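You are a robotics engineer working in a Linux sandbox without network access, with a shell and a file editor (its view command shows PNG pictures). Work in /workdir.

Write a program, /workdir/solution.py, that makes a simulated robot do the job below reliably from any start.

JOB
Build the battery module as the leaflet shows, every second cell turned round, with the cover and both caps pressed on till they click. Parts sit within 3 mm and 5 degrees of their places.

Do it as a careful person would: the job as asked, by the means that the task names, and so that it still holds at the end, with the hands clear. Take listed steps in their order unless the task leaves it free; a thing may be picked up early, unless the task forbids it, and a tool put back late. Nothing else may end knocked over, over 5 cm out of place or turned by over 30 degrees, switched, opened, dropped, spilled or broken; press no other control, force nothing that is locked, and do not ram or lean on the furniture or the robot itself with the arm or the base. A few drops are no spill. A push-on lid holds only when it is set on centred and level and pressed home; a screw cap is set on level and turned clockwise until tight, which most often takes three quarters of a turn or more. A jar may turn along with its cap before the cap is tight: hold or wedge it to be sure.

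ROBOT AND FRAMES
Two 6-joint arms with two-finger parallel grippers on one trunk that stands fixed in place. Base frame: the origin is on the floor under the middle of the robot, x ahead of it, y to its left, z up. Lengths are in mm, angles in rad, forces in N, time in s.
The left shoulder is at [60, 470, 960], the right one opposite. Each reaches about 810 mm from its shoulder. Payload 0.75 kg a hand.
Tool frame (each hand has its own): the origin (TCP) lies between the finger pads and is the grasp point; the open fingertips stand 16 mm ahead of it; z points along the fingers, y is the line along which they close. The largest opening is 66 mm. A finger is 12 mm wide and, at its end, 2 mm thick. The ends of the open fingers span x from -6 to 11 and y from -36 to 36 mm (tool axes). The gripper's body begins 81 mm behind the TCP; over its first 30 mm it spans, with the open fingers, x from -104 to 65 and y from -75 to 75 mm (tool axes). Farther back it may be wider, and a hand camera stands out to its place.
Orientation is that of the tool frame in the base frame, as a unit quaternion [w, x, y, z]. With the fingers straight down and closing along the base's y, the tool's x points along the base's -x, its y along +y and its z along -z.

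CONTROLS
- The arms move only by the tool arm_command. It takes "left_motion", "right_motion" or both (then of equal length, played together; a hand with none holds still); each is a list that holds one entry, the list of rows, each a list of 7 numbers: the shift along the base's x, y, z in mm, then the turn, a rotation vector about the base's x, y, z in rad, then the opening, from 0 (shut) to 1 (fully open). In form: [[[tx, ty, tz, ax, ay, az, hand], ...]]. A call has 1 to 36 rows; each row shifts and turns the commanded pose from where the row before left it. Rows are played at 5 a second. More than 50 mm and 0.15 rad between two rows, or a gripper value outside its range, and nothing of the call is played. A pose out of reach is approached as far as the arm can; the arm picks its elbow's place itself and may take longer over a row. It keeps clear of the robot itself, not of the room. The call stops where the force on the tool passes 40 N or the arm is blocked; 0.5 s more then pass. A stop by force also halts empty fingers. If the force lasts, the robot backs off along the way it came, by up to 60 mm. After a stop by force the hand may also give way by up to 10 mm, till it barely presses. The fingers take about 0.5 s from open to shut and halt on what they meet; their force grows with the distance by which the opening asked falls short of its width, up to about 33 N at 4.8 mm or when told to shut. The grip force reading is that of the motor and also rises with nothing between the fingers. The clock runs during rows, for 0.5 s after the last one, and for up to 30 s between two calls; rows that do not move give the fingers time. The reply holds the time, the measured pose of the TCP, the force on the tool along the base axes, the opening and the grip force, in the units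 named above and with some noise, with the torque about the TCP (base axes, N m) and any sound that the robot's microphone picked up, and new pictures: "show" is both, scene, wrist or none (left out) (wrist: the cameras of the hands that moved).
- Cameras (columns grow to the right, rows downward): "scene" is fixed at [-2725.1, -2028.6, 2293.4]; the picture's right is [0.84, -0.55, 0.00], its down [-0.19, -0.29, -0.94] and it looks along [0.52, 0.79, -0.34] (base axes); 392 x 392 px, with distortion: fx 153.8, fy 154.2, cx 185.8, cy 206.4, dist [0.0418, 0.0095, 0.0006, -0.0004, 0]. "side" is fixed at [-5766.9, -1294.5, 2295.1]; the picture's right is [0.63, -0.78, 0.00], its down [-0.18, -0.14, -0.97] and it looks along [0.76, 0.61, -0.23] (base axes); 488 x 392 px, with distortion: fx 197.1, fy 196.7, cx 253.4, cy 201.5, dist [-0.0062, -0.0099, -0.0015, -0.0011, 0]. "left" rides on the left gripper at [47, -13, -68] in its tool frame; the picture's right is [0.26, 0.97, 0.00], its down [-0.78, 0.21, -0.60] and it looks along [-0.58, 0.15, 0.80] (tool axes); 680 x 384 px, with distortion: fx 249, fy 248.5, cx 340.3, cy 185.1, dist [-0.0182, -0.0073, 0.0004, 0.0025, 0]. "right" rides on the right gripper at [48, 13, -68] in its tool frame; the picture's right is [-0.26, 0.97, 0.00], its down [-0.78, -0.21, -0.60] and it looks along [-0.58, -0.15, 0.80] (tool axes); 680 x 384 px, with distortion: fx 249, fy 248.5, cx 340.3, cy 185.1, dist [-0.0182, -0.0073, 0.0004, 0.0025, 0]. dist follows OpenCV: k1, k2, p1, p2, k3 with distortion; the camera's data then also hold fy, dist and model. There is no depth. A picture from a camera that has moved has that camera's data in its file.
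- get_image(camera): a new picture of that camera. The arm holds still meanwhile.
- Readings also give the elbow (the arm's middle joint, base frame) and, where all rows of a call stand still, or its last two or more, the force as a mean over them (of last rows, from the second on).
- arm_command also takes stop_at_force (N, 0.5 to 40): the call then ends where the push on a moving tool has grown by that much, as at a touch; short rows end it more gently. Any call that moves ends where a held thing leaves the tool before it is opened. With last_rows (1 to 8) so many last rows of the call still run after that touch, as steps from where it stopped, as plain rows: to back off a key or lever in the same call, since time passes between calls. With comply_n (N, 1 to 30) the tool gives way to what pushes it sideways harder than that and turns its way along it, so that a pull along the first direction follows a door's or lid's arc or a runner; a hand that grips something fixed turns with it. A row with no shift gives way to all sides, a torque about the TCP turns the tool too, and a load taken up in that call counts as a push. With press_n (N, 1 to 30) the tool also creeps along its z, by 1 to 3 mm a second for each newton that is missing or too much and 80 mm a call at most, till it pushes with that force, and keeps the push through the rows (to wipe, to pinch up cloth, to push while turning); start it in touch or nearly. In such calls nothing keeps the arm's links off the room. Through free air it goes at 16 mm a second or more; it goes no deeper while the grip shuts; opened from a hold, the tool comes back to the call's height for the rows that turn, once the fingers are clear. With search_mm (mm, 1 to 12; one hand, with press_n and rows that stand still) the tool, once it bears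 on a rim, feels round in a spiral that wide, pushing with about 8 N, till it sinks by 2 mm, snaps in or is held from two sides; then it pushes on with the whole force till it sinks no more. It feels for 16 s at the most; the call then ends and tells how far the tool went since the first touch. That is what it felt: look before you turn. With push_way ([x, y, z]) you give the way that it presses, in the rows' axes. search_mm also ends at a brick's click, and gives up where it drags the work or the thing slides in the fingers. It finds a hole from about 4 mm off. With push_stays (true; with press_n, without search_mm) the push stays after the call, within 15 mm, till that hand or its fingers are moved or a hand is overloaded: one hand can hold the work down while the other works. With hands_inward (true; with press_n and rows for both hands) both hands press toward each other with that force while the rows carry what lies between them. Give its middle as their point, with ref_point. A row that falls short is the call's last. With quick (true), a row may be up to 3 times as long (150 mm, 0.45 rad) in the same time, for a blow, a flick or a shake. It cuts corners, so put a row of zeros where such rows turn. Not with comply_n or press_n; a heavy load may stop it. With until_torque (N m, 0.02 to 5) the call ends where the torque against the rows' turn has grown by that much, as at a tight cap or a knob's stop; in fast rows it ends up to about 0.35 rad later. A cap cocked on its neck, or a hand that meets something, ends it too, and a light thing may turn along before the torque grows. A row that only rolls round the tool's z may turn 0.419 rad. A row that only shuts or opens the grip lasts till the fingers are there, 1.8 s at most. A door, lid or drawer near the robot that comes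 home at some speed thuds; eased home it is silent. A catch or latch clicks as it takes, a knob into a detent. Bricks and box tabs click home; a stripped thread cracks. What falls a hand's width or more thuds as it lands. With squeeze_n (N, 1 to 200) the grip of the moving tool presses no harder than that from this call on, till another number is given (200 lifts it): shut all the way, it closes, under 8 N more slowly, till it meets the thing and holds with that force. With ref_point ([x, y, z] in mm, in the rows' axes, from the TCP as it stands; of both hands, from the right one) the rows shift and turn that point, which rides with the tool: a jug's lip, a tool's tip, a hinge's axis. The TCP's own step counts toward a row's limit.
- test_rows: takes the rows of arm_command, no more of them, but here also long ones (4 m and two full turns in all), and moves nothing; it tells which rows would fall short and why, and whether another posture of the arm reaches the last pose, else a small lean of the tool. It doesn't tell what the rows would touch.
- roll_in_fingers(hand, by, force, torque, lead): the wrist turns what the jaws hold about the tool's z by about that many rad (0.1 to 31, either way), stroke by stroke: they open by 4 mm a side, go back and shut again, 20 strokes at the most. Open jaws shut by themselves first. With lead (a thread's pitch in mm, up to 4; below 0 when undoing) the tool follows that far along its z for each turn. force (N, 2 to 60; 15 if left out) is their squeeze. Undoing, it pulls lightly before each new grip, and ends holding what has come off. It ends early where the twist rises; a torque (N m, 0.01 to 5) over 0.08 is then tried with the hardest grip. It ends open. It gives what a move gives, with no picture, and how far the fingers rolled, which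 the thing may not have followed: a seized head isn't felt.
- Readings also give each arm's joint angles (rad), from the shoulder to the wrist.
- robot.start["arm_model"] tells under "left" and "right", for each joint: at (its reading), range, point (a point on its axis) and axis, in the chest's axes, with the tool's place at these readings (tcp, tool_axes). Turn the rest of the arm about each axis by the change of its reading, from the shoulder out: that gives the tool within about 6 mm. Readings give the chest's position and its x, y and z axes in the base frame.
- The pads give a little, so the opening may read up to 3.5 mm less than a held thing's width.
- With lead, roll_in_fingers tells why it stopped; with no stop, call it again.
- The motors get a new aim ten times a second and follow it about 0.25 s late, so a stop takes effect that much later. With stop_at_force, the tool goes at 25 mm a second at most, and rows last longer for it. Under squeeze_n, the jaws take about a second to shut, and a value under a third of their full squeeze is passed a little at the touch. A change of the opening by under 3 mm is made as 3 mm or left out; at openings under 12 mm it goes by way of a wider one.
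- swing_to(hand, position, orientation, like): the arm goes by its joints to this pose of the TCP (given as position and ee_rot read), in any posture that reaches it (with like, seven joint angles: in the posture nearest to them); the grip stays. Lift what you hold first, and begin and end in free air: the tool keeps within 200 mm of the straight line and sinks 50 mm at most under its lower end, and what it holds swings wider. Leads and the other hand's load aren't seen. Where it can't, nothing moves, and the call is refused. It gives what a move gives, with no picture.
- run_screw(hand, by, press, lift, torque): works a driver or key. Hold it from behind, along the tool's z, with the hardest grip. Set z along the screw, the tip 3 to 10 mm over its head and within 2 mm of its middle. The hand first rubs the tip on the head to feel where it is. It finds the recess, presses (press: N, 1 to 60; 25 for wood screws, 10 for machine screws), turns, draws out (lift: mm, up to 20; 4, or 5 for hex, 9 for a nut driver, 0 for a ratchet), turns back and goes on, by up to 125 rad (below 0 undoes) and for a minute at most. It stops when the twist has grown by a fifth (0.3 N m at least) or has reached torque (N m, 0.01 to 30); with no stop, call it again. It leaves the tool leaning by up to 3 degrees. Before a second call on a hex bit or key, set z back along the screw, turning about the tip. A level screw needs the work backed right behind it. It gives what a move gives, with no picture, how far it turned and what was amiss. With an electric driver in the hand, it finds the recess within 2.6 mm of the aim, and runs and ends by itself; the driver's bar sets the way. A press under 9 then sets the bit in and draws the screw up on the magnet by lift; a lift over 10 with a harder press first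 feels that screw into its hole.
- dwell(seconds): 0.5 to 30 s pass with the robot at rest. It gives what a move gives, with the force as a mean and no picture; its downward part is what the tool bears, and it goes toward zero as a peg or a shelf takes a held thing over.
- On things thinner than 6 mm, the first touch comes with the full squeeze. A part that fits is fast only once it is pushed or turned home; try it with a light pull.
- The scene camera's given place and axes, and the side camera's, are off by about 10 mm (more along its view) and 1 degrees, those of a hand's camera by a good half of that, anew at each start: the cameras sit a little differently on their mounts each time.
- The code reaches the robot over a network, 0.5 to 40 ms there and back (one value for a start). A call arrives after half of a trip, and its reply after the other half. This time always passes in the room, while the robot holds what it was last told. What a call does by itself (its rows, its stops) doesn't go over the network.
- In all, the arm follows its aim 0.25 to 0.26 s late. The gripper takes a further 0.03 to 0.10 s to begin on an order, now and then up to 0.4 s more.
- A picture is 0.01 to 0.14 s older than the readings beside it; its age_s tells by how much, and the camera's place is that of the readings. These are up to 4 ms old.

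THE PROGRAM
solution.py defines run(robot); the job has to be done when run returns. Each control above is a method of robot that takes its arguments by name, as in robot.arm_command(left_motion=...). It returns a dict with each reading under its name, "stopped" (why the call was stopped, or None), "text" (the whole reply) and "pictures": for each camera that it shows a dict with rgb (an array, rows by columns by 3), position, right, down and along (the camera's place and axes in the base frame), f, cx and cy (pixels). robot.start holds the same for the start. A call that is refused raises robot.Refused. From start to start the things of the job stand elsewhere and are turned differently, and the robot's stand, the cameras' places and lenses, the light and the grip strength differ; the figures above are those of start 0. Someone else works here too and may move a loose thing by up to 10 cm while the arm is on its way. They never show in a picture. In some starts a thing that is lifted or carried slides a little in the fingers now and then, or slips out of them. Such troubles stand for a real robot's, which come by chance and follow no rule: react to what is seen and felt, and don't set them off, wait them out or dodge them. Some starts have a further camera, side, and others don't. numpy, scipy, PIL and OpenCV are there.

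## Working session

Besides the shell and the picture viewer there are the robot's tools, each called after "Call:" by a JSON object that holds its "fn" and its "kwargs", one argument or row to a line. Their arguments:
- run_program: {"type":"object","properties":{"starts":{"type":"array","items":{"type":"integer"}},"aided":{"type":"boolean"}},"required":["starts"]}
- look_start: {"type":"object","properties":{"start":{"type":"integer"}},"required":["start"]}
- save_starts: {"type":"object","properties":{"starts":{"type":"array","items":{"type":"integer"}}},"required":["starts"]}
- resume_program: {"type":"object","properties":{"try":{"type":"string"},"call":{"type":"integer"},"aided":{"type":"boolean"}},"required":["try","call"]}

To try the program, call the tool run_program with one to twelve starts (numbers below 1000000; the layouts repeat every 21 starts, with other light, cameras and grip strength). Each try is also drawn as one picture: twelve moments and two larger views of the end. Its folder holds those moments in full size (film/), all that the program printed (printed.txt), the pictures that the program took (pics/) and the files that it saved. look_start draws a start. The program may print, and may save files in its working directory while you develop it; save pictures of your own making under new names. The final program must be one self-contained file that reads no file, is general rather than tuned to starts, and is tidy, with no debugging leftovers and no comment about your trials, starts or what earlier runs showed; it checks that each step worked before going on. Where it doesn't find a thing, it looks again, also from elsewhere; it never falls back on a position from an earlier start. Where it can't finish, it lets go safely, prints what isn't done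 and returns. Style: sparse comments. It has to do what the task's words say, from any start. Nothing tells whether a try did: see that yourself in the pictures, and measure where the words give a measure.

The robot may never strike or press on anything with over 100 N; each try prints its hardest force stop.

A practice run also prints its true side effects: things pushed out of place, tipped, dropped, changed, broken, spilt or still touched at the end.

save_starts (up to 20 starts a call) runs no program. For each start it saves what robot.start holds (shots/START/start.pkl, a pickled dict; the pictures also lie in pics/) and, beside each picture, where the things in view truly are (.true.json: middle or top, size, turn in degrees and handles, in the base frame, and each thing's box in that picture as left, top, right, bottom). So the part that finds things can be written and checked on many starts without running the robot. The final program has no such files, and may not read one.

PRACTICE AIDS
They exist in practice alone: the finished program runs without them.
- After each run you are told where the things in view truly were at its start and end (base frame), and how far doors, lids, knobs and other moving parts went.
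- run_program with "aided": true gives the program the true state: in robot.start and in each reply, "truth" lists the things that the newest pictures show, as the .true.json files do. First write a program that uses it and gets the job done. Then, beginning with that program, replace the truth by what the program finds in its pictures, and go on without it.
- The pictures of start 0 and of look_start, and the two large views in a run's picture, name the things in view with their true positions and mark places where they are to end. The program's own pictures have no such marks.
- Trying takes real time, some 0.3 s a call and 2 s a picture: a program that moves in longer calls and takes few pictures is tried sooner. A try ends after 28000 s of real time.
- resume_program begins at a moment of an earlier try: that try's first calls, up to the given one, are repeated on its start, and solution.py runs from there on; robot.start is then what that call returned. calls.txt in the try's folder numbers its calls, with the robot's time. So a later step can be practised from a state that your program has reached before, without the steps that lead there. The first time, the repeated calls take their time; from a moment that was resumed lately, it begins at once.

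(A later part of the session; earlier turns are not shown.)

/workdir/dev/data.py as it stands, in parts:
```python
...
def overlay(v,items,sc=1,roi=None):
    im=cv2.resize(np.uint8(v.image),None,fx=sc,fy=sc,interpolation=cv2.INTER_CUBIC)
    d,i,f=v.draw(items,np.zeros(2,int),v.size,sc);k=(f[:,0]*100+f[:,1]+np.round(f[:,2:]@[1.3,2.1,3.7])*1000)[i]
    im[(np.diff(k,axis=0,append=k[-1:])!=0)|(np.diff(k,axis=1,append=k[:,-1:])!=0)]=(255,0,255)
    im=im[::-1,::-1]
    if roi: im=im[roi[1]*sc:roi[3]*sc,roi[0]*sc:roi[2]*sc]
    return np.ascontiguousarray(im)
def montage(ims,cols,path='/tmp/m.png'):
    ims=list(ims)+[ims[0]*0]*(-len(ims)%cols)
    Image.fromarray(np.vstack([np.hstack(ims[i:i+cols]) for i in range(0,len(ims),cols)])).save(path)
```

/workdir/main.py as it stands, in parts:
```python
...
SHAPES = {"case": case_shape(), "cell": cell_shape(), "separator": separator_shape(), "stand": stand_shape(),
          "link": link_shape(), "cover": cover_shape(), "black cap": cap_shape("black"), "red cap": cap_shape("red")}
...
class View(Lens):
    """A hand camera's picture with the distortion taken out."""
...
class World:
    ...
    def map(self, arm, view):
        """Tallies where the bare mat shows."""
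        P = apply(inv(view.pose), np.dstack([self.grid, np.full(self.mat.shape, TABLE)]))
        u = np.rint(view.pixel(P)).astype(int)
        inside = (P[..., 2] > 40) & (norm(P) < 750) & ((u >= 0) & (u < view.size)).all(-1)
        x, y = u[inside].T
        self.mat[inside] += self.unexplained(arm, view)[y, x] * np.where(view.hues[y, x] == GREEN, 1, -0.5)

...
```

```bash
cd /workdir && for s in 8 4 13; do grep -v -e '^  ' -e '==' runs/015_start$s/log.txt | cut -c1-170 | sed 's/stopped in row//'; echo; done | head -190
```

```text
18 lacking [] [array([ 748.9, -100. ,  740. ])]
18 pick cell 1 left (634.0 338.2 740.0) cost 2.9 0 0 8 30 True tilt 50 28.00
23 at pick [0.1 0.1 -1.2 | -0.0 0.1 0.2]
24 width 27.70 [0.3 -0.4 -0.8 | -0.3 -0.1 0.3]
25 grip 0.77 361 [-0.0 -1.9 0.8 | -1.2 -0.6 0.2]
25 place cell 1 (508.0 -6.8 753.5) cost 1.8 14 True
26 grip 0.77 360 [-0.3 0.1 0.1 | 0.0 0.2 -0.0]
31 gate 94.50 True [-0.6 -0.1 95.5 | 0.2 0.4 0.1] -1.02 0.81 0.93 0.86 1.09 1.81 (-7.2 13.2 -8.0)
32   -> 87.50 [1.5 -1.1 87.6 | 0.2 -0.1 0.1] (-1.2 4.6 -5.9)
34 gate 55.50 True [0.1 -0.5 57.5 | 0.0 -0.1 0.0] -1.02 0.85 0.99 0.92 1.02 1.71 (8.9 -13.6 -3.9)
35   -> 48.50 [0.8 -0.8 46.2 | 0.3 -0.4 -0.1] (4.5 -8.8 -6.1)
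43 gate 17.70 True [-0.3 -0.7 21.8 | 0.3 -0.5 0.2] -1.03 0.90 1.02 0.97 0.98 1.62 (-5.8 12.4 -5.5)
44   -> 12 [-0.4 -0.7 14.6 | 0.2 -0.6 0.1] (-5.1 9.1 -3.9)
45 end [-0.8 -0.9 14.3 | -0.0 -0.2 0.0] (-4.4 7.2 -5.0)
45 grip 0.71 324 [0.1 0.3 -0.0 | 0.2 -0.1 0.1]
49 placed True [1.7 0.5 -1.2 | 0.2 -0.8 0.2]
49 pick cell 3 right (413.5 -16.4 740.0) cost 0.7 0 0 8 30 True tilt 30 28.00
58 at pick [0.6 -0.4 0.1 | -0.1 0.1 0.2]
59 width 27.70 [0.2 -0.5 0.3 | -0.1 0.3 0.2]
60 grip 0.87 436 [-1.3 0.4 0.0 | 0.2 0.0 0.0]
60 place cell 3 (505.8 -80.9 753.4) cost 0.3 0 True
63 grip 0.78 390 [-0.0 -0.3 -0.0 | -0.2 0.0 0.0]
74 gate 94.50 False [1.2 -1.1 100.3 | -1.0 0.1 -0.4] 0.85 0.65 1.03 -0.36 1.14 -2.14 (-9.6 -12.6 -9.9)
75   -> 87.50 [2.4 -1.7 85.1 | -1.2 0.1 -0.7] (4.8 5.9 -3.8)
77 gate 55.50 True [0.1 0.2 58.1 | 0.1 0.1 0.0] 0.84 0.67 1.15 -0.38 1.00 -2.09 (3.8 4.5 -4.4)
78   -> 48.50 [-0.5 -0.1 47.3 | -0.1 0.2 0.0] (-5.3 -5.6 -8.8)
79 gate 17.70 True [0.3 0.5 21.0 | -0.2 -0.0 -0.2] 0.85 0.71 1.19 -0.41 0.93 -2.03 (4.5 4.4 -5.2)
80   -> 10.70 [-0.1 0.2 9.0 | -0.6 -0.0 -0.1] (4.4 6.3 -3.6)
81 end [0.6 -0.3 -0.5 | -0.5 -0.2 -0.2] (-1.9 1.0 -2.4)
81 grip 0.79 400 [-0.4 0.5 0.1 | 0.3 0.3 0.0]
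85 placed True [1.0 -0.1 -0.4 | -0.1 -0.2 -0.1]
85 pick cell 2 left (635.7 220.3 740.0) cost 5.3 0 0 8 30 False tilt 25 28.00
93 at pick [-1.2 0.5 -0.2 | -0.1 0.2 -0.1]
94 width 27.70 [-1.4 0.5 -0.2 | -0.1 0.2 -0.1]
95 grip 0.56 220 [1.3 -0.9 0.4 | -0.7 -0.6 -0.2]
95 place cell 2 (320.0 50.0 740.0) cost 4.9 0 False
99 grip 0.48 193 [0.9 -0.3 -0.3 | -0.3 -0.2 -0.2]
101 set down [3.0 1.3 0.2 | 0.2 -0.7 0.7]
103 pick cell 2 right (317.0 48.7 740.0) cost 1.9 0 0 8 30 True tilt 40 28.00
111 at pick [0.8 0.6 0.5 | -0.1 -0.1 -0.2]
112 width 27.70 [0.8 0.4 0.5 | 0.2 -0.4 0.1]
113 grip 0.79 391 [0.4 0.4 -0.2 | 0.3 0.3 0.2]
113 place cell 2 (505.6 -47.8 753.5) cost 1.0 14 True
114 grip 0.81 412 [0.2 0.1 -0.0 | 0.1 -0.2 0.0]
115 gate 94.50 True [-0.7 -0.1 98.7 | 0.2 0.2 0.1] 0.93 0.68 1.06 -0.56 1.04 -1.95 (-0.9 1.6 -5.3)
116   -> 87.50 [-1.4 1.2 85.6 | 0.7 0.2 0.3] (-4.7 -6.6 -7.1)
124 gate 55.50 True [-1.0 0.4 59.4 | 0.6 0.7 -0.2] 0.93 0.72 1.13 -0.62 0.96 -1.86 (-0.8 -1.9 -7.8)
125   -> 48.50 [-1.1 0.5 50.3 | 0.7 0.9 -0.1] (0.1 1.5 -3.0)
127 gate 17.70 True [-0.4 0.2 22.1 | -0.0 0.2 -0.1] 0.93 0.76 1.18 -0.65 0.88 -1.80 (5.0 6.0 -5.0)
128   -> 12 [-0.7 0.9 13.3 | 0.1 0.4 -0.1] (-5.8 -8.5 -7.2)
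129 end [-0.2 1.1 13.4 | 0.1 0.1 -0.0] (-3.6 -5.5 -8.5)
129 grip 0.79 400 [0.9 0.4 0.0 | 0.2 -0.5 -0.0]
133 placed True [0.2 0.6 -0.6 | 0.5 0.0 0.3]
133 pick cell 4 left (578.4 93.0 740.0) cost 4.6 0 0 8 30 False tilt 30 28.00
140 at pick [0.2 -1.2 0.6 | -0.1 -0.1 0.0]
141 width 27.70 [0.2 -0.9 0.7 | -0.0 -0.1 0.0]
142 grip 0.56 222 [-3.4 0.8 0.2 | 0.8 0.7 -0.4]
142 place cell 4 (270.0 75.0 740.0) cost 4.2 0 False
144 grip 0.53 210 [0.1 0.1 -0.0 | 0.0 -0.1 0.0]
146 set down [-0.3 0.5 -0.3 | 0.3 0.1 -0.1]
148 pick cell 4 right (270.5 75.1 740.0) cost 1.2 0 0 8 30 True tilt 25 28.00
157 at pick [-1.2 -0.4 0.8 | -0.1 -0.1 0.0]
158 width 27.70 [-0.3 -0.3 0.7 | 0.0 -0.3 0.1]
159 grip 0.57 297 [-2.0 1.0 0.3 | 0.3 0.7 0.5]
159 place cell 4 (504.4 -113.7 753.5) cost 0.8 14 True
160 grip 0.57 284 [0.8 0.2 0.2 | 0.2 -0.4 -0.3]
165 gate 94.50 True [0.5 0.5 98.9 | 0.2 -0.2 0.1] 0.77 0.58 1.12 -0.24 1.14 0.89 (-7.5 -7.3 -8.9)
166   -> 87.50 [-0.4 -0.9 86.0 | 0.3 -0.3 0.2] (7.4 6.6 -4.6)
167 gate 55.50 True [0.1 -0.3 57.3 | 0.1 -0.1 0.1] 0.77 0.62 1.20 -0.26 1.03 0.94 (11.3 11.0 -3.5)
168   -> 48.50 [-2.5 0.5 48.0 | 0.2 0.2 0.2] (4.0 2.4 -8.8)
178 gate 17.70 True [-0.9 0.6 20.3 | 0.1 -0.0 -0.3] 0.77 0.66 1.26 -0.29 0.94 0.98 (-3.7 -5.2 -8.7)
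179   -> 12 [-1.0 1.1 13.2 | 0.4 0.2 -0.3] (1.2 0.4 -5.2)
180 end [-0.0 0.7 13.7 | -0.1 0.1 -0.2] (-3.7 -6.1 -10.4)
180 grip 0.50 247 [-2.1 -1.0 -0.1 | -0.6 1.3 0.3]
184 placed True [-0.9 1.0 -0.7 | 0.4 0.4 -0.1]
184 pick separator 1 right (566.7 -260.3 746.1) cost 1.8 0 0 8 30 True tilt 50 3
191 at pick [1.0 -0.5 -0.2 | -0.8 -0.7 0.3]
192 width 2.00 [1.3 -0.3 -0.4 | -0.9 -0.8 0.2]
193 grip 0.65 91 [0.5 -1.3 0.7 | -0.9 -0.4 0.2]
193 place separator 1 (505.2 -30.8 771.0) cost 0.2 4 True
194 grip 0.35 51 [-0.3 -0.1 0.1 | -0.2 0.3 -0.1]
194 Traceback (most recent call last):
main.Trouble: the separator does not show in the fingers


18 lacking ['rack'] [array([730.,  -5., 740.])]
18 pick cell 1 right (349.9 -71.8 740.0) cost 1.7 0 0 8 30 True tilt 40 28.00
25 at pick [-0.1 -0.3 0.3 | -0.2 0.2 0.1]
26 width 27.60 [-0.3 -0.3 0.2 | -0.3 0.3 0.2]
27 grip 0.81 477 [0.7 -0.6 0.2 | -0.4 -0.6 0.0]
27 place cell 1 (506.6 -49.2 753.5) cost 0.9 14 True
30 grip 0.75 443 [-0.3 -0.2 0.1 | -0.1 0.2 0.0]
37 gate 94.50 True [0.8 0.1 98.6 | -0.2 -0.5 0.1] 0.96 0.65 1.13 -0.72 1.00 -2.00 (1.6 3.0 -6.3)
38   -> 87.50 [1.8 -0.1 85.7 | -0.7 -0.6 0.4] (2.3 4.4 -4.9)
40 gate 55.50 True [0.1 -0.4 58.5 | -0.5 -0.2 -0.0] 0.96 0.69 1.19 -0.76 0.93 -1.93 (-5.4 -9.4 -7.5)
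41   -> 48.50 [0.6 -1.5 46.4 | -1.0 -0.4 -0.2] (3.4 5.0 -5.8)
46 gate 17.70 True [0.5 -0.6 21.4 | -0.4 -0.2 0.1] 0.96 0.74 1.23 -0.80 0.86 -1.86 (-3.3 -6.3 -7.1)
47   -> 12 [0.8 -0.4 11.7 | -0.2 -0.2 -0.1] (-0.9 -1.3 -7.1)
48 end [-0.3 -0.7 12.6 | -0.2 0.1 -0.0] (-0.7 0.3 -7.8)
48 grip 0.83 489 [0.4 -0.1 -0.1 | -0.0 -0.3 0.1]
52 placed True [-2.2 0.9 1.1 | 0.3 1.0 0.3]
52 pick cell 3 right (364.7 107.0 740.0) cost 2.5 0 -0.15 26 30 True tilt 45 28.00
61 at pick [0.5 -0.1 1.1 | -0.2 -0.5 -0.3]
62 width 27.60 [0.5 -0.0 1.8 | -0.2 -0.4 -0.2]
63   # arm_command  9 (right hand): the force on the tool passed its limit at 40 N (the reading stopped in row 9 (right hand): the force on the tool passed 
63 grip 0.76 442 [0.7 -1.4 0.3 | -1.0 -0.6 -1.0]
63 place cell 3 (508.3 -116.1 753.5) cost 0.2 0 True
64   # arm_command  6 (right hand): the force on the tool passed its limit at 40 N (the reading stopped in row 6 (right hand): the force on the tool passed 
65   # swing_to stopped (right hand): the force on the tool passed its limit at 43 N (the readings are fro stopped (right hand): the force on the tool passed its limit at
66   # arm_command  4 (right hand): the force on the tool passed its limit at 40 N (the reading stopped in row 4 (right hand): the force on the tool passed 
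66 Traceback (most recent call last):
main.Trouble:  4 (right hand): the force on the tool passed its limit at 40 N (the readings are from after the stop); the commanded pose is now the measured


19 lacking [] [array([ 655., -205.,  740.])]
19 pick cell 1 right (359.4 -92.5 740.0) cost 1.3 0 0 8 30 True tilt 25 28.00
24 at pick [-0.8 0.0 -1.1 | 0.0 0.2 0.1]
25 width 27.80 [-0.5 -0.5 -0.9 | -0.2 0.0 0.3]
26 grip 0.83 426 [-0.0 -0.4 0.0 | -0.2 -0.2 0.2]
26 place cell 1 (454.1 -51.5 753.4) cost 1.1 14 True
29 grip 0.77 385 [-0.1 -0.2 -0.0 | -0.1 0.1 0.0]
33 gate 94.50 True [0.3 0.5 95.2 | -0.4 -0.6 0.0] 0.92 0.62 1.09 -0.32 1.21 -2.09 (5.6 7.3 -2.4)
34   -> 87.50 [1.0 -0.9 84.5 | -1.0 -0.5 0.1] (2.6 4.0 -4.8)
36 gate 55.50 True [0.3 -0.4 57.1 | -0.6 -0.2 0.2] 0.91 0.65 1.16 -0.33 1.12 -2.06 (3.7 5.1 -3.0)
37   -> 48.50 [0.5 -1.3 45.1 | -0.9 -0.1 0.0] (4.1 5.5 -6.1)
41 gate 17.70 True [0.4 0.2 20.8 | -0.4 -0.1 -0.1] 0.91 0.69 1.21 -0.35 1.04 -2.02 (0.9 0.4 -6.3)
42   -> 12 [0.6 -0.0 13.5 | -0.6 -0.1 -0.1] (-1.1 -0.3 -3.2)
43 end [0.3 0.1 14.7 | -0.2 -0.1 0.1] (3.7 6.4 -3.9)
43 grip 0.78 402 [-0.8 0.1 0.0 | 0.1 0.5 -0.1]
47 placed True [1.2 1.5 -0.0 | 0.4 -0.4 -0.2]
47 pick cell 3 left (493.7 228.0 740.0) cost 3.1 0 0 8 30 False tilt 0 28.00
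54 at pick [0.3 -0.1 -0.6 | -0.1 -0.1 -0.1]
55 width 27.80 [0.4 0.0 -0.5 | -0.1 -0.1 -0.2]
56 grip 0.83 405 [0.6 -0.5 0.1 | -0.3 -0.8 -0.1]
56 place cell 3 (295.0 0.0 740.0) cost 3.1 0 False
57 grip 0.83 404 [0.1 0.3 -0.0 | 0.2 -0.1 0.0]
59 set down [-0.1 1.1 0.9 | 0.2 0.0 0.1]
61 pick cell 3 right (294.2 0.7 740.0) cost 0.1 0 0 8 30 True tilt 10 28.00
67 at pick [-0.8 0.0 -0.0 | 0.1 0.1 0.1]
68 width 27.80 [-0.7 0.2 0.1 | 0.1 0.0 0.1]
69 grip 0.73 351 [1.5 1.9 0.5 | 1.2 -0.5 0.4]
69 place cell 3 (453.6 -118.8 753.4) cost 0.1 0 True
70 grip 0.64 308 [2.5 -1.6 -1.3 | -0.8 -0.9 0.4]
71 gate 94.50 True [0.7 0.4 98.2 | 0.1 -0.1 -0.1] 0.74 0.57 1.10 -0.04 1.40 0.80 (8.6 7.0 -1.7)
72   -> 87.50 [0.3 0.1 85.1 | -0.1 0.1 -0.0] (-0.8 0.6 -7.2)
73 gate 55.50 True [0.0 0.1 57.6 | -0.0 0.2 0.2] 0.74 0.60 1.18 -0.04 1.29 0.80 (-3.5 -1.8 -7.6)
74   -> 48.50 [3.3 -1.0 48.8 | -0.2 -0.2 0.2] (-6.3 -7.3 -8.8)
85 gate 17.70 False [1.6 -1.4 21.9 | 0.2 -1.0 0.0] 0.74 0.61 1.28 -0.06 1.16 0.83 (1.0 -0.9 -5.5)
86   -> 10.70 [1.7 -0.1 9.7 | 0.3 -1.2 0.1] (2.1 1.5 -5.1)
87 end [0.9 0.1 -0.6 | 0.1 -0.1 0.0] (-6.4 -7.2 -8.4)
87 grip 0.72 350 [1.9 0.2 0.1 | 0.1 -1.3 -0.1]
91 placed True [2.6 -1.3 -1.9 | -0.7 -1.6 -0.2]
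91 pick cell 2 left (537.5 388.5 740.0) cost 4.0 0 0 8 30 False tilt 0 28.00
98 at pick [-0.8 -1.3 -0.7 | -0.3 0.0 0.0]
99 width 27.80 [-0.5 -0.9 -0.4 | -0.2 -0.1 0.0]
100 grip 0.76 367 [0.2 1.6 0.5 | 1.0 0.6 0.0]
100 place cell 2 (345.0 50.0 740.0) cost 4.0 0 False
101 grip 0.79 389 [-0.1 0.1 -0.1 | 0.0 0.1 -0.1]
103 set down [0.9 1.2 0.9 | 0.2 -0.2 -0.0]
105 pick cell 2 right (345.2 48.5 740.0) cost 1.0 0 0 8 30 True tilt 20 28.00
113 at pick [0.8 -0.5 -0.2 | -0.2 -0.0 -0.0]
114 width 27.80 [0.9 -0.5 -0.1 | -0.2 -0.0 -0.0]
115 grip 0.67 337 [-2.1 -1.9 0.4 | -1.2 0.6 0.3]
115 place cell 2 (452.9 -86.5 753.4) cost 1.0 14 True
116 grip 0.59 299 [0.0 1.0 -0.2 | 0.5 -0.1 -0.1]
121 gate 94.50 True [-0.9 0.4 98.6 | -0.4 0.6 -0.0] 0.84 0.55 1.16 -0.22 1.24 0.95 (-3.8 -5.0 -7.5)
122   -> 87.50 [-0.7 0.5 83.4 | -0.2 0.5 0.1] (5.9 6.2 -3.3)
124 gate 55.50 True [-0.1 -0.5 59.4 | -0.0 0.1 0.1] 0.84 0.59 1.22 -0.22 1.15 0.97 (-1.2 -2.4 -5.8)
125   -> 48.50 [-1.1 0.5 45.3 | 0.2 0.2 0.0] (-2.6 -3.6 -9.6)
126 gate 17.70 True [-1.1 -0.1 18.4 | 0.2 0.3 -0.0] 0.84 0.64 1.28 -0.25 1.05 1.01 (7.3 9.5 -5.2)
127   -> 12 [-1.0 -0.5 9.7 | 0.2 0.3 -0.1] (1.7 2.3 -7.1)
128 end [-1.6 -1.6 13.7 | -0.1 0.3 0.0] (6.0 6.3 -5.1)
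128 grip 0.61 287 [-1.1 -0.8 -0.3 | -0.5 0.5 -0.0]
132 placed True [-1.3 -0.5 -0.9 | -0.2 0.5 -0.4]
132 pick cell 4 left (530.9 81.3 740.0) cost 4.6 0 0 8 30 False tilt 35 28.00
139 at pick [0.6 -1.0 -0.9 | -0.2 -0.2 -0.1]
140 width 27.80 [0.9 -0.7 -0.5 | -0.2 -0.2 -0.0]
141 grip 0.79 383 [0.4 0.5 0.1 | 0.4 0.1 -0.0]
141 place cell 4 (295.0 -125.0 740.0) cost 3.8 0 False
142   # arm_command  9 (left hand): the force on the tool passed its limit at 40 N (the readings stopped in row 9 (left hand): the force on the tool passed 
142 Traceback (most recent call last):
main.Trouble:  9 (left hand): the force on the tool passed its limit at 40 N (the readings are from after the stop); the commanded pose is now the measured 
```

```bash
cd /workdir
python3 - <<'E'
from PIL import Image
fs=['015_start8/ov/0194_grip','015_start8/ov/0180_grip','015_start8/ov/0184_placed']
m=Image.new('RGB',(1360,384*3))
for i,f in enumerate(fs): m.paste(Image.open(f'/workdir/runs/{f}.jpg'),(0,384*i))
m.save('/tmp/m.png')
E
```

```text
(no output)
```

View /tmp/m.png

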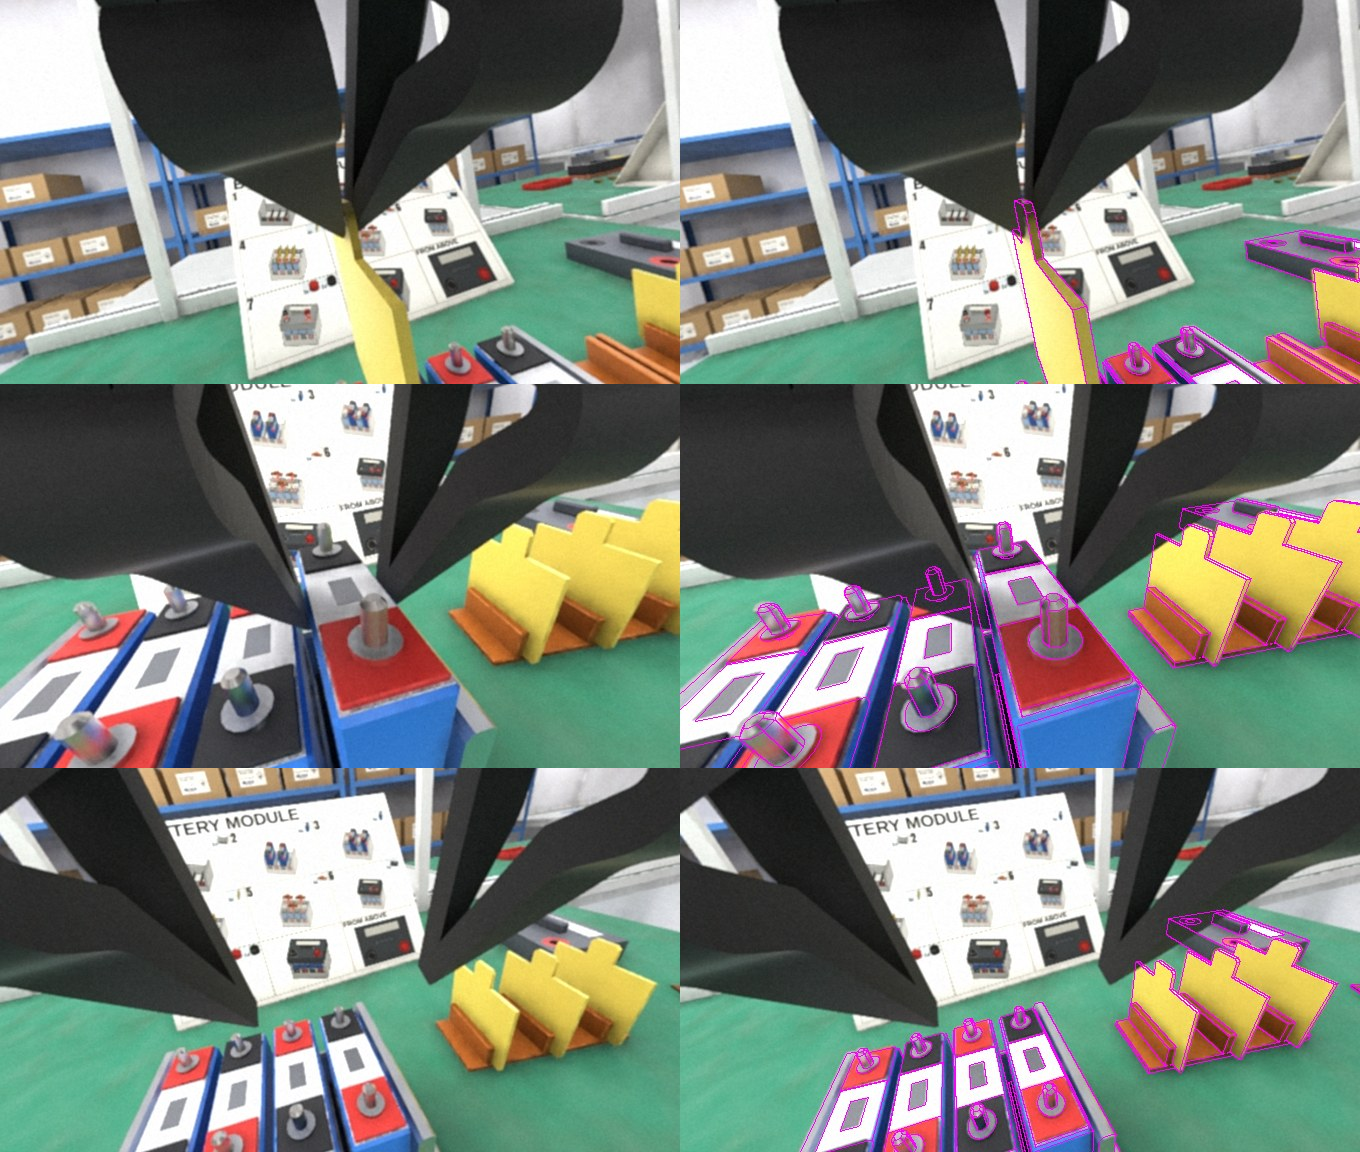

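```bash
cd /workdir && cat > dev/ov.py <<'E'
from data import *
import glob
def load(f):
    d=pickle.load(open(f,'rb'));v=View(d['picture']);v.pose=d['pose'];v.free=np.unpackbits(d['free'])[:v.free.size].reshape(v.free.shape)>0
    return v,[(SHAPES[k],T) for k,T in d['items']],d
def crop(f,roi,sc,items=None):
    v,it,d=load(glob.glob(f'/workdir/runs/{f}*.pkl')[0]);it=items or it
    a=cv2.resize(np.uint8(v.image)[::-1,::-1][roi[1]:roi[3],roi[0]:roi[2]],None,fx=sc,fy=sc,interpolation=cv2.INTER_CUBIC)
    return np.hstack([a,overlay(v,it,sc,roi)])
if __name__=='__main__':
    sc=int(sys.argv[1]);montage([crop(x.split(':')[0],list(map(int,x.split(':')[1].split(','))),sc) for x in sys.argv[2:]],1)
E
cd dev && python3 ov.py 3 015_start13/ov/0026:280,134,510,384 015_start13/ov/0069:230,134,460,384
```

```text
(no output)
```

View /tmp/m.png

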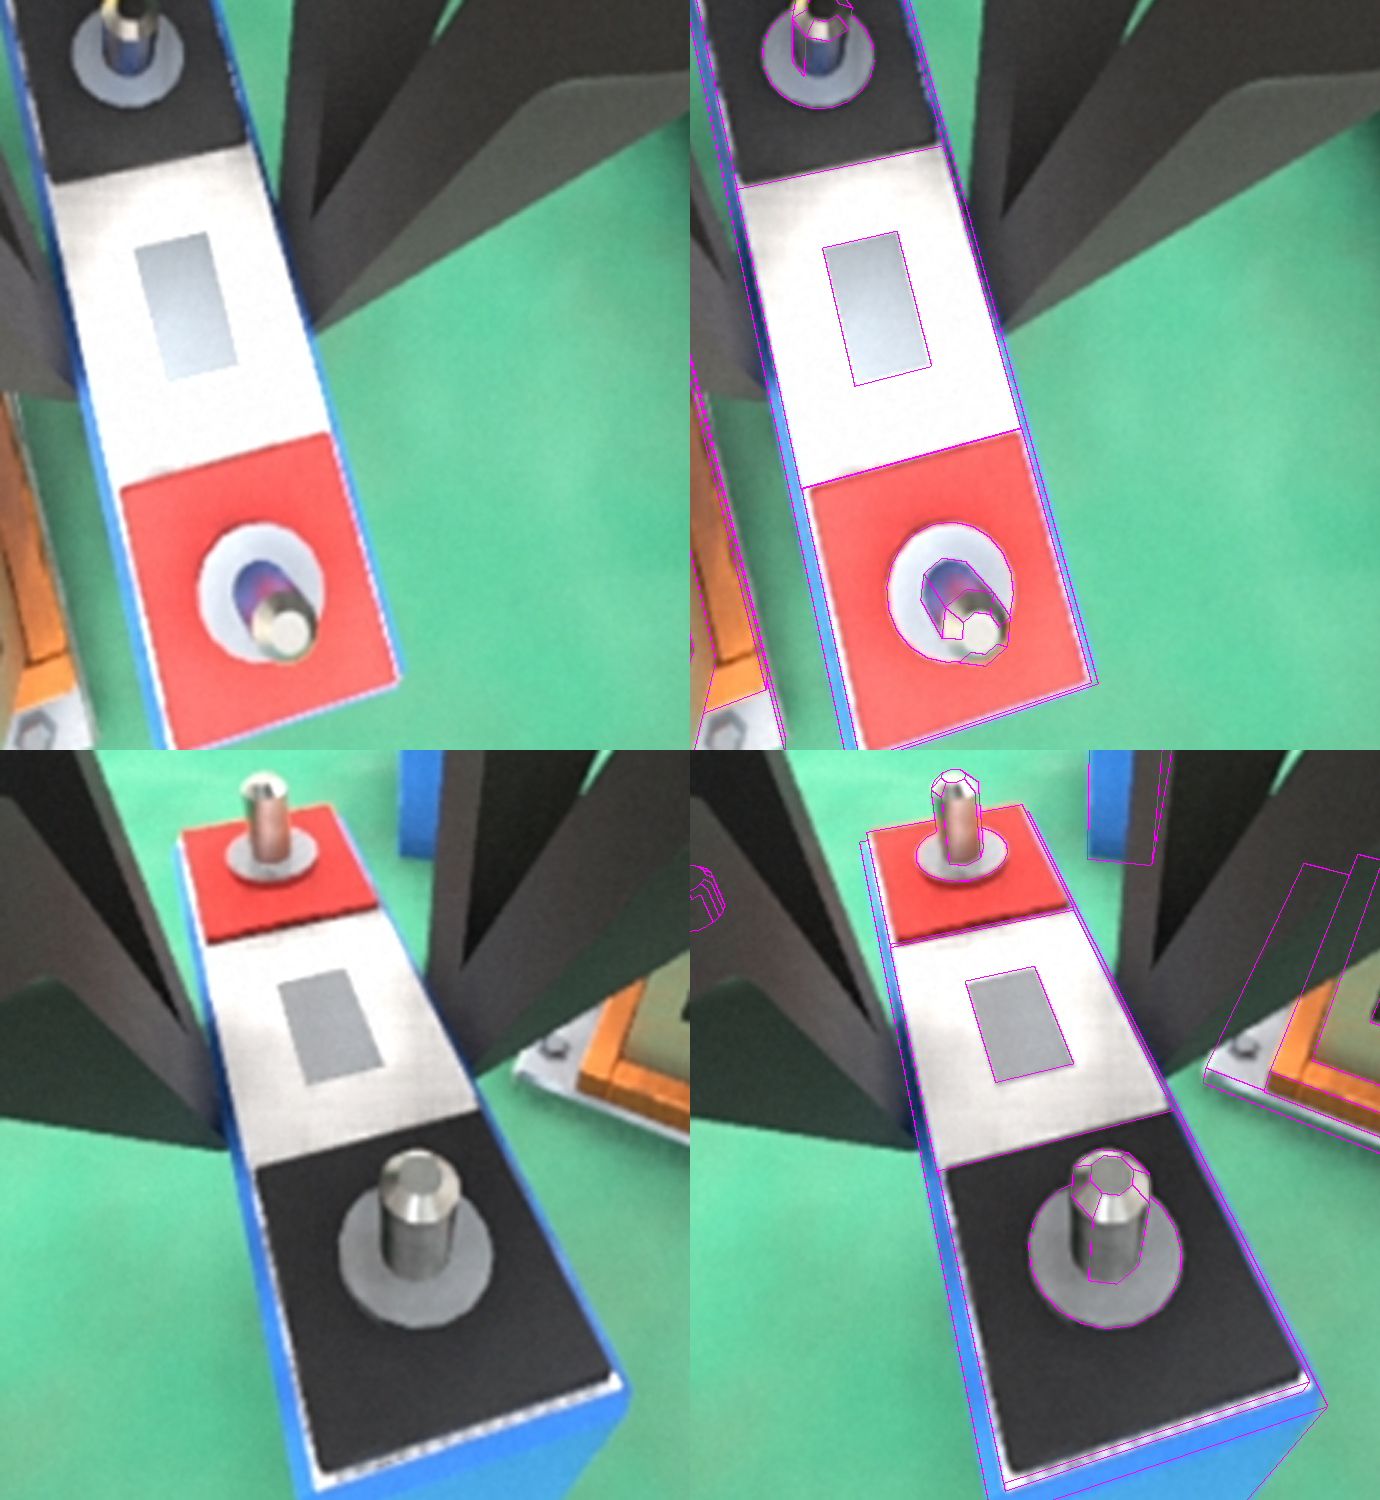

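```bash
cd /workdir; ls src dev runs | head -100; wc -l src/*.py
```

```text
dev:
__pycache__
arm0.py
ba.py
ba2.py
build.py
bundle.py
c2.py
cam13.pkl
cam15.pkl
colstat.py
crop.py
data.py
fingerfit.py
kd.pkl
kin.py
lay.py
models.py
mont.py
obj.pkl
ov.py
par.pkl
shim.py
t_plan.py
t_survey.py
vis.py

runs:
002_start1
003_start7
004_start1
005_start6
006_start13
006_start15
008_start20
009_start10
009_start14
009_start19
009_start4
009_start8
009_start9
010_start3
011_start4
011_start8
012_start14
012_start2
012_start7
013_start7
014_start4
015_start13
015_start4
015_start8

src:
a_geometry.py
b_shapes.py
c_vision.py
d_search.py
e_arm.py
f_world.py
g_plan.py
h_steps.py
i_job.py
  136 src/a_geometry.py
  148 src/b_shapes.py
  243 src/c_vision.py
   89 src/d_search.py
  176 src/e_arm.py
  190 src/f_world.py
  270 src/g_plan.py
   33 src/h_steps.py
  246 src/i_job.py
 1531 total
```

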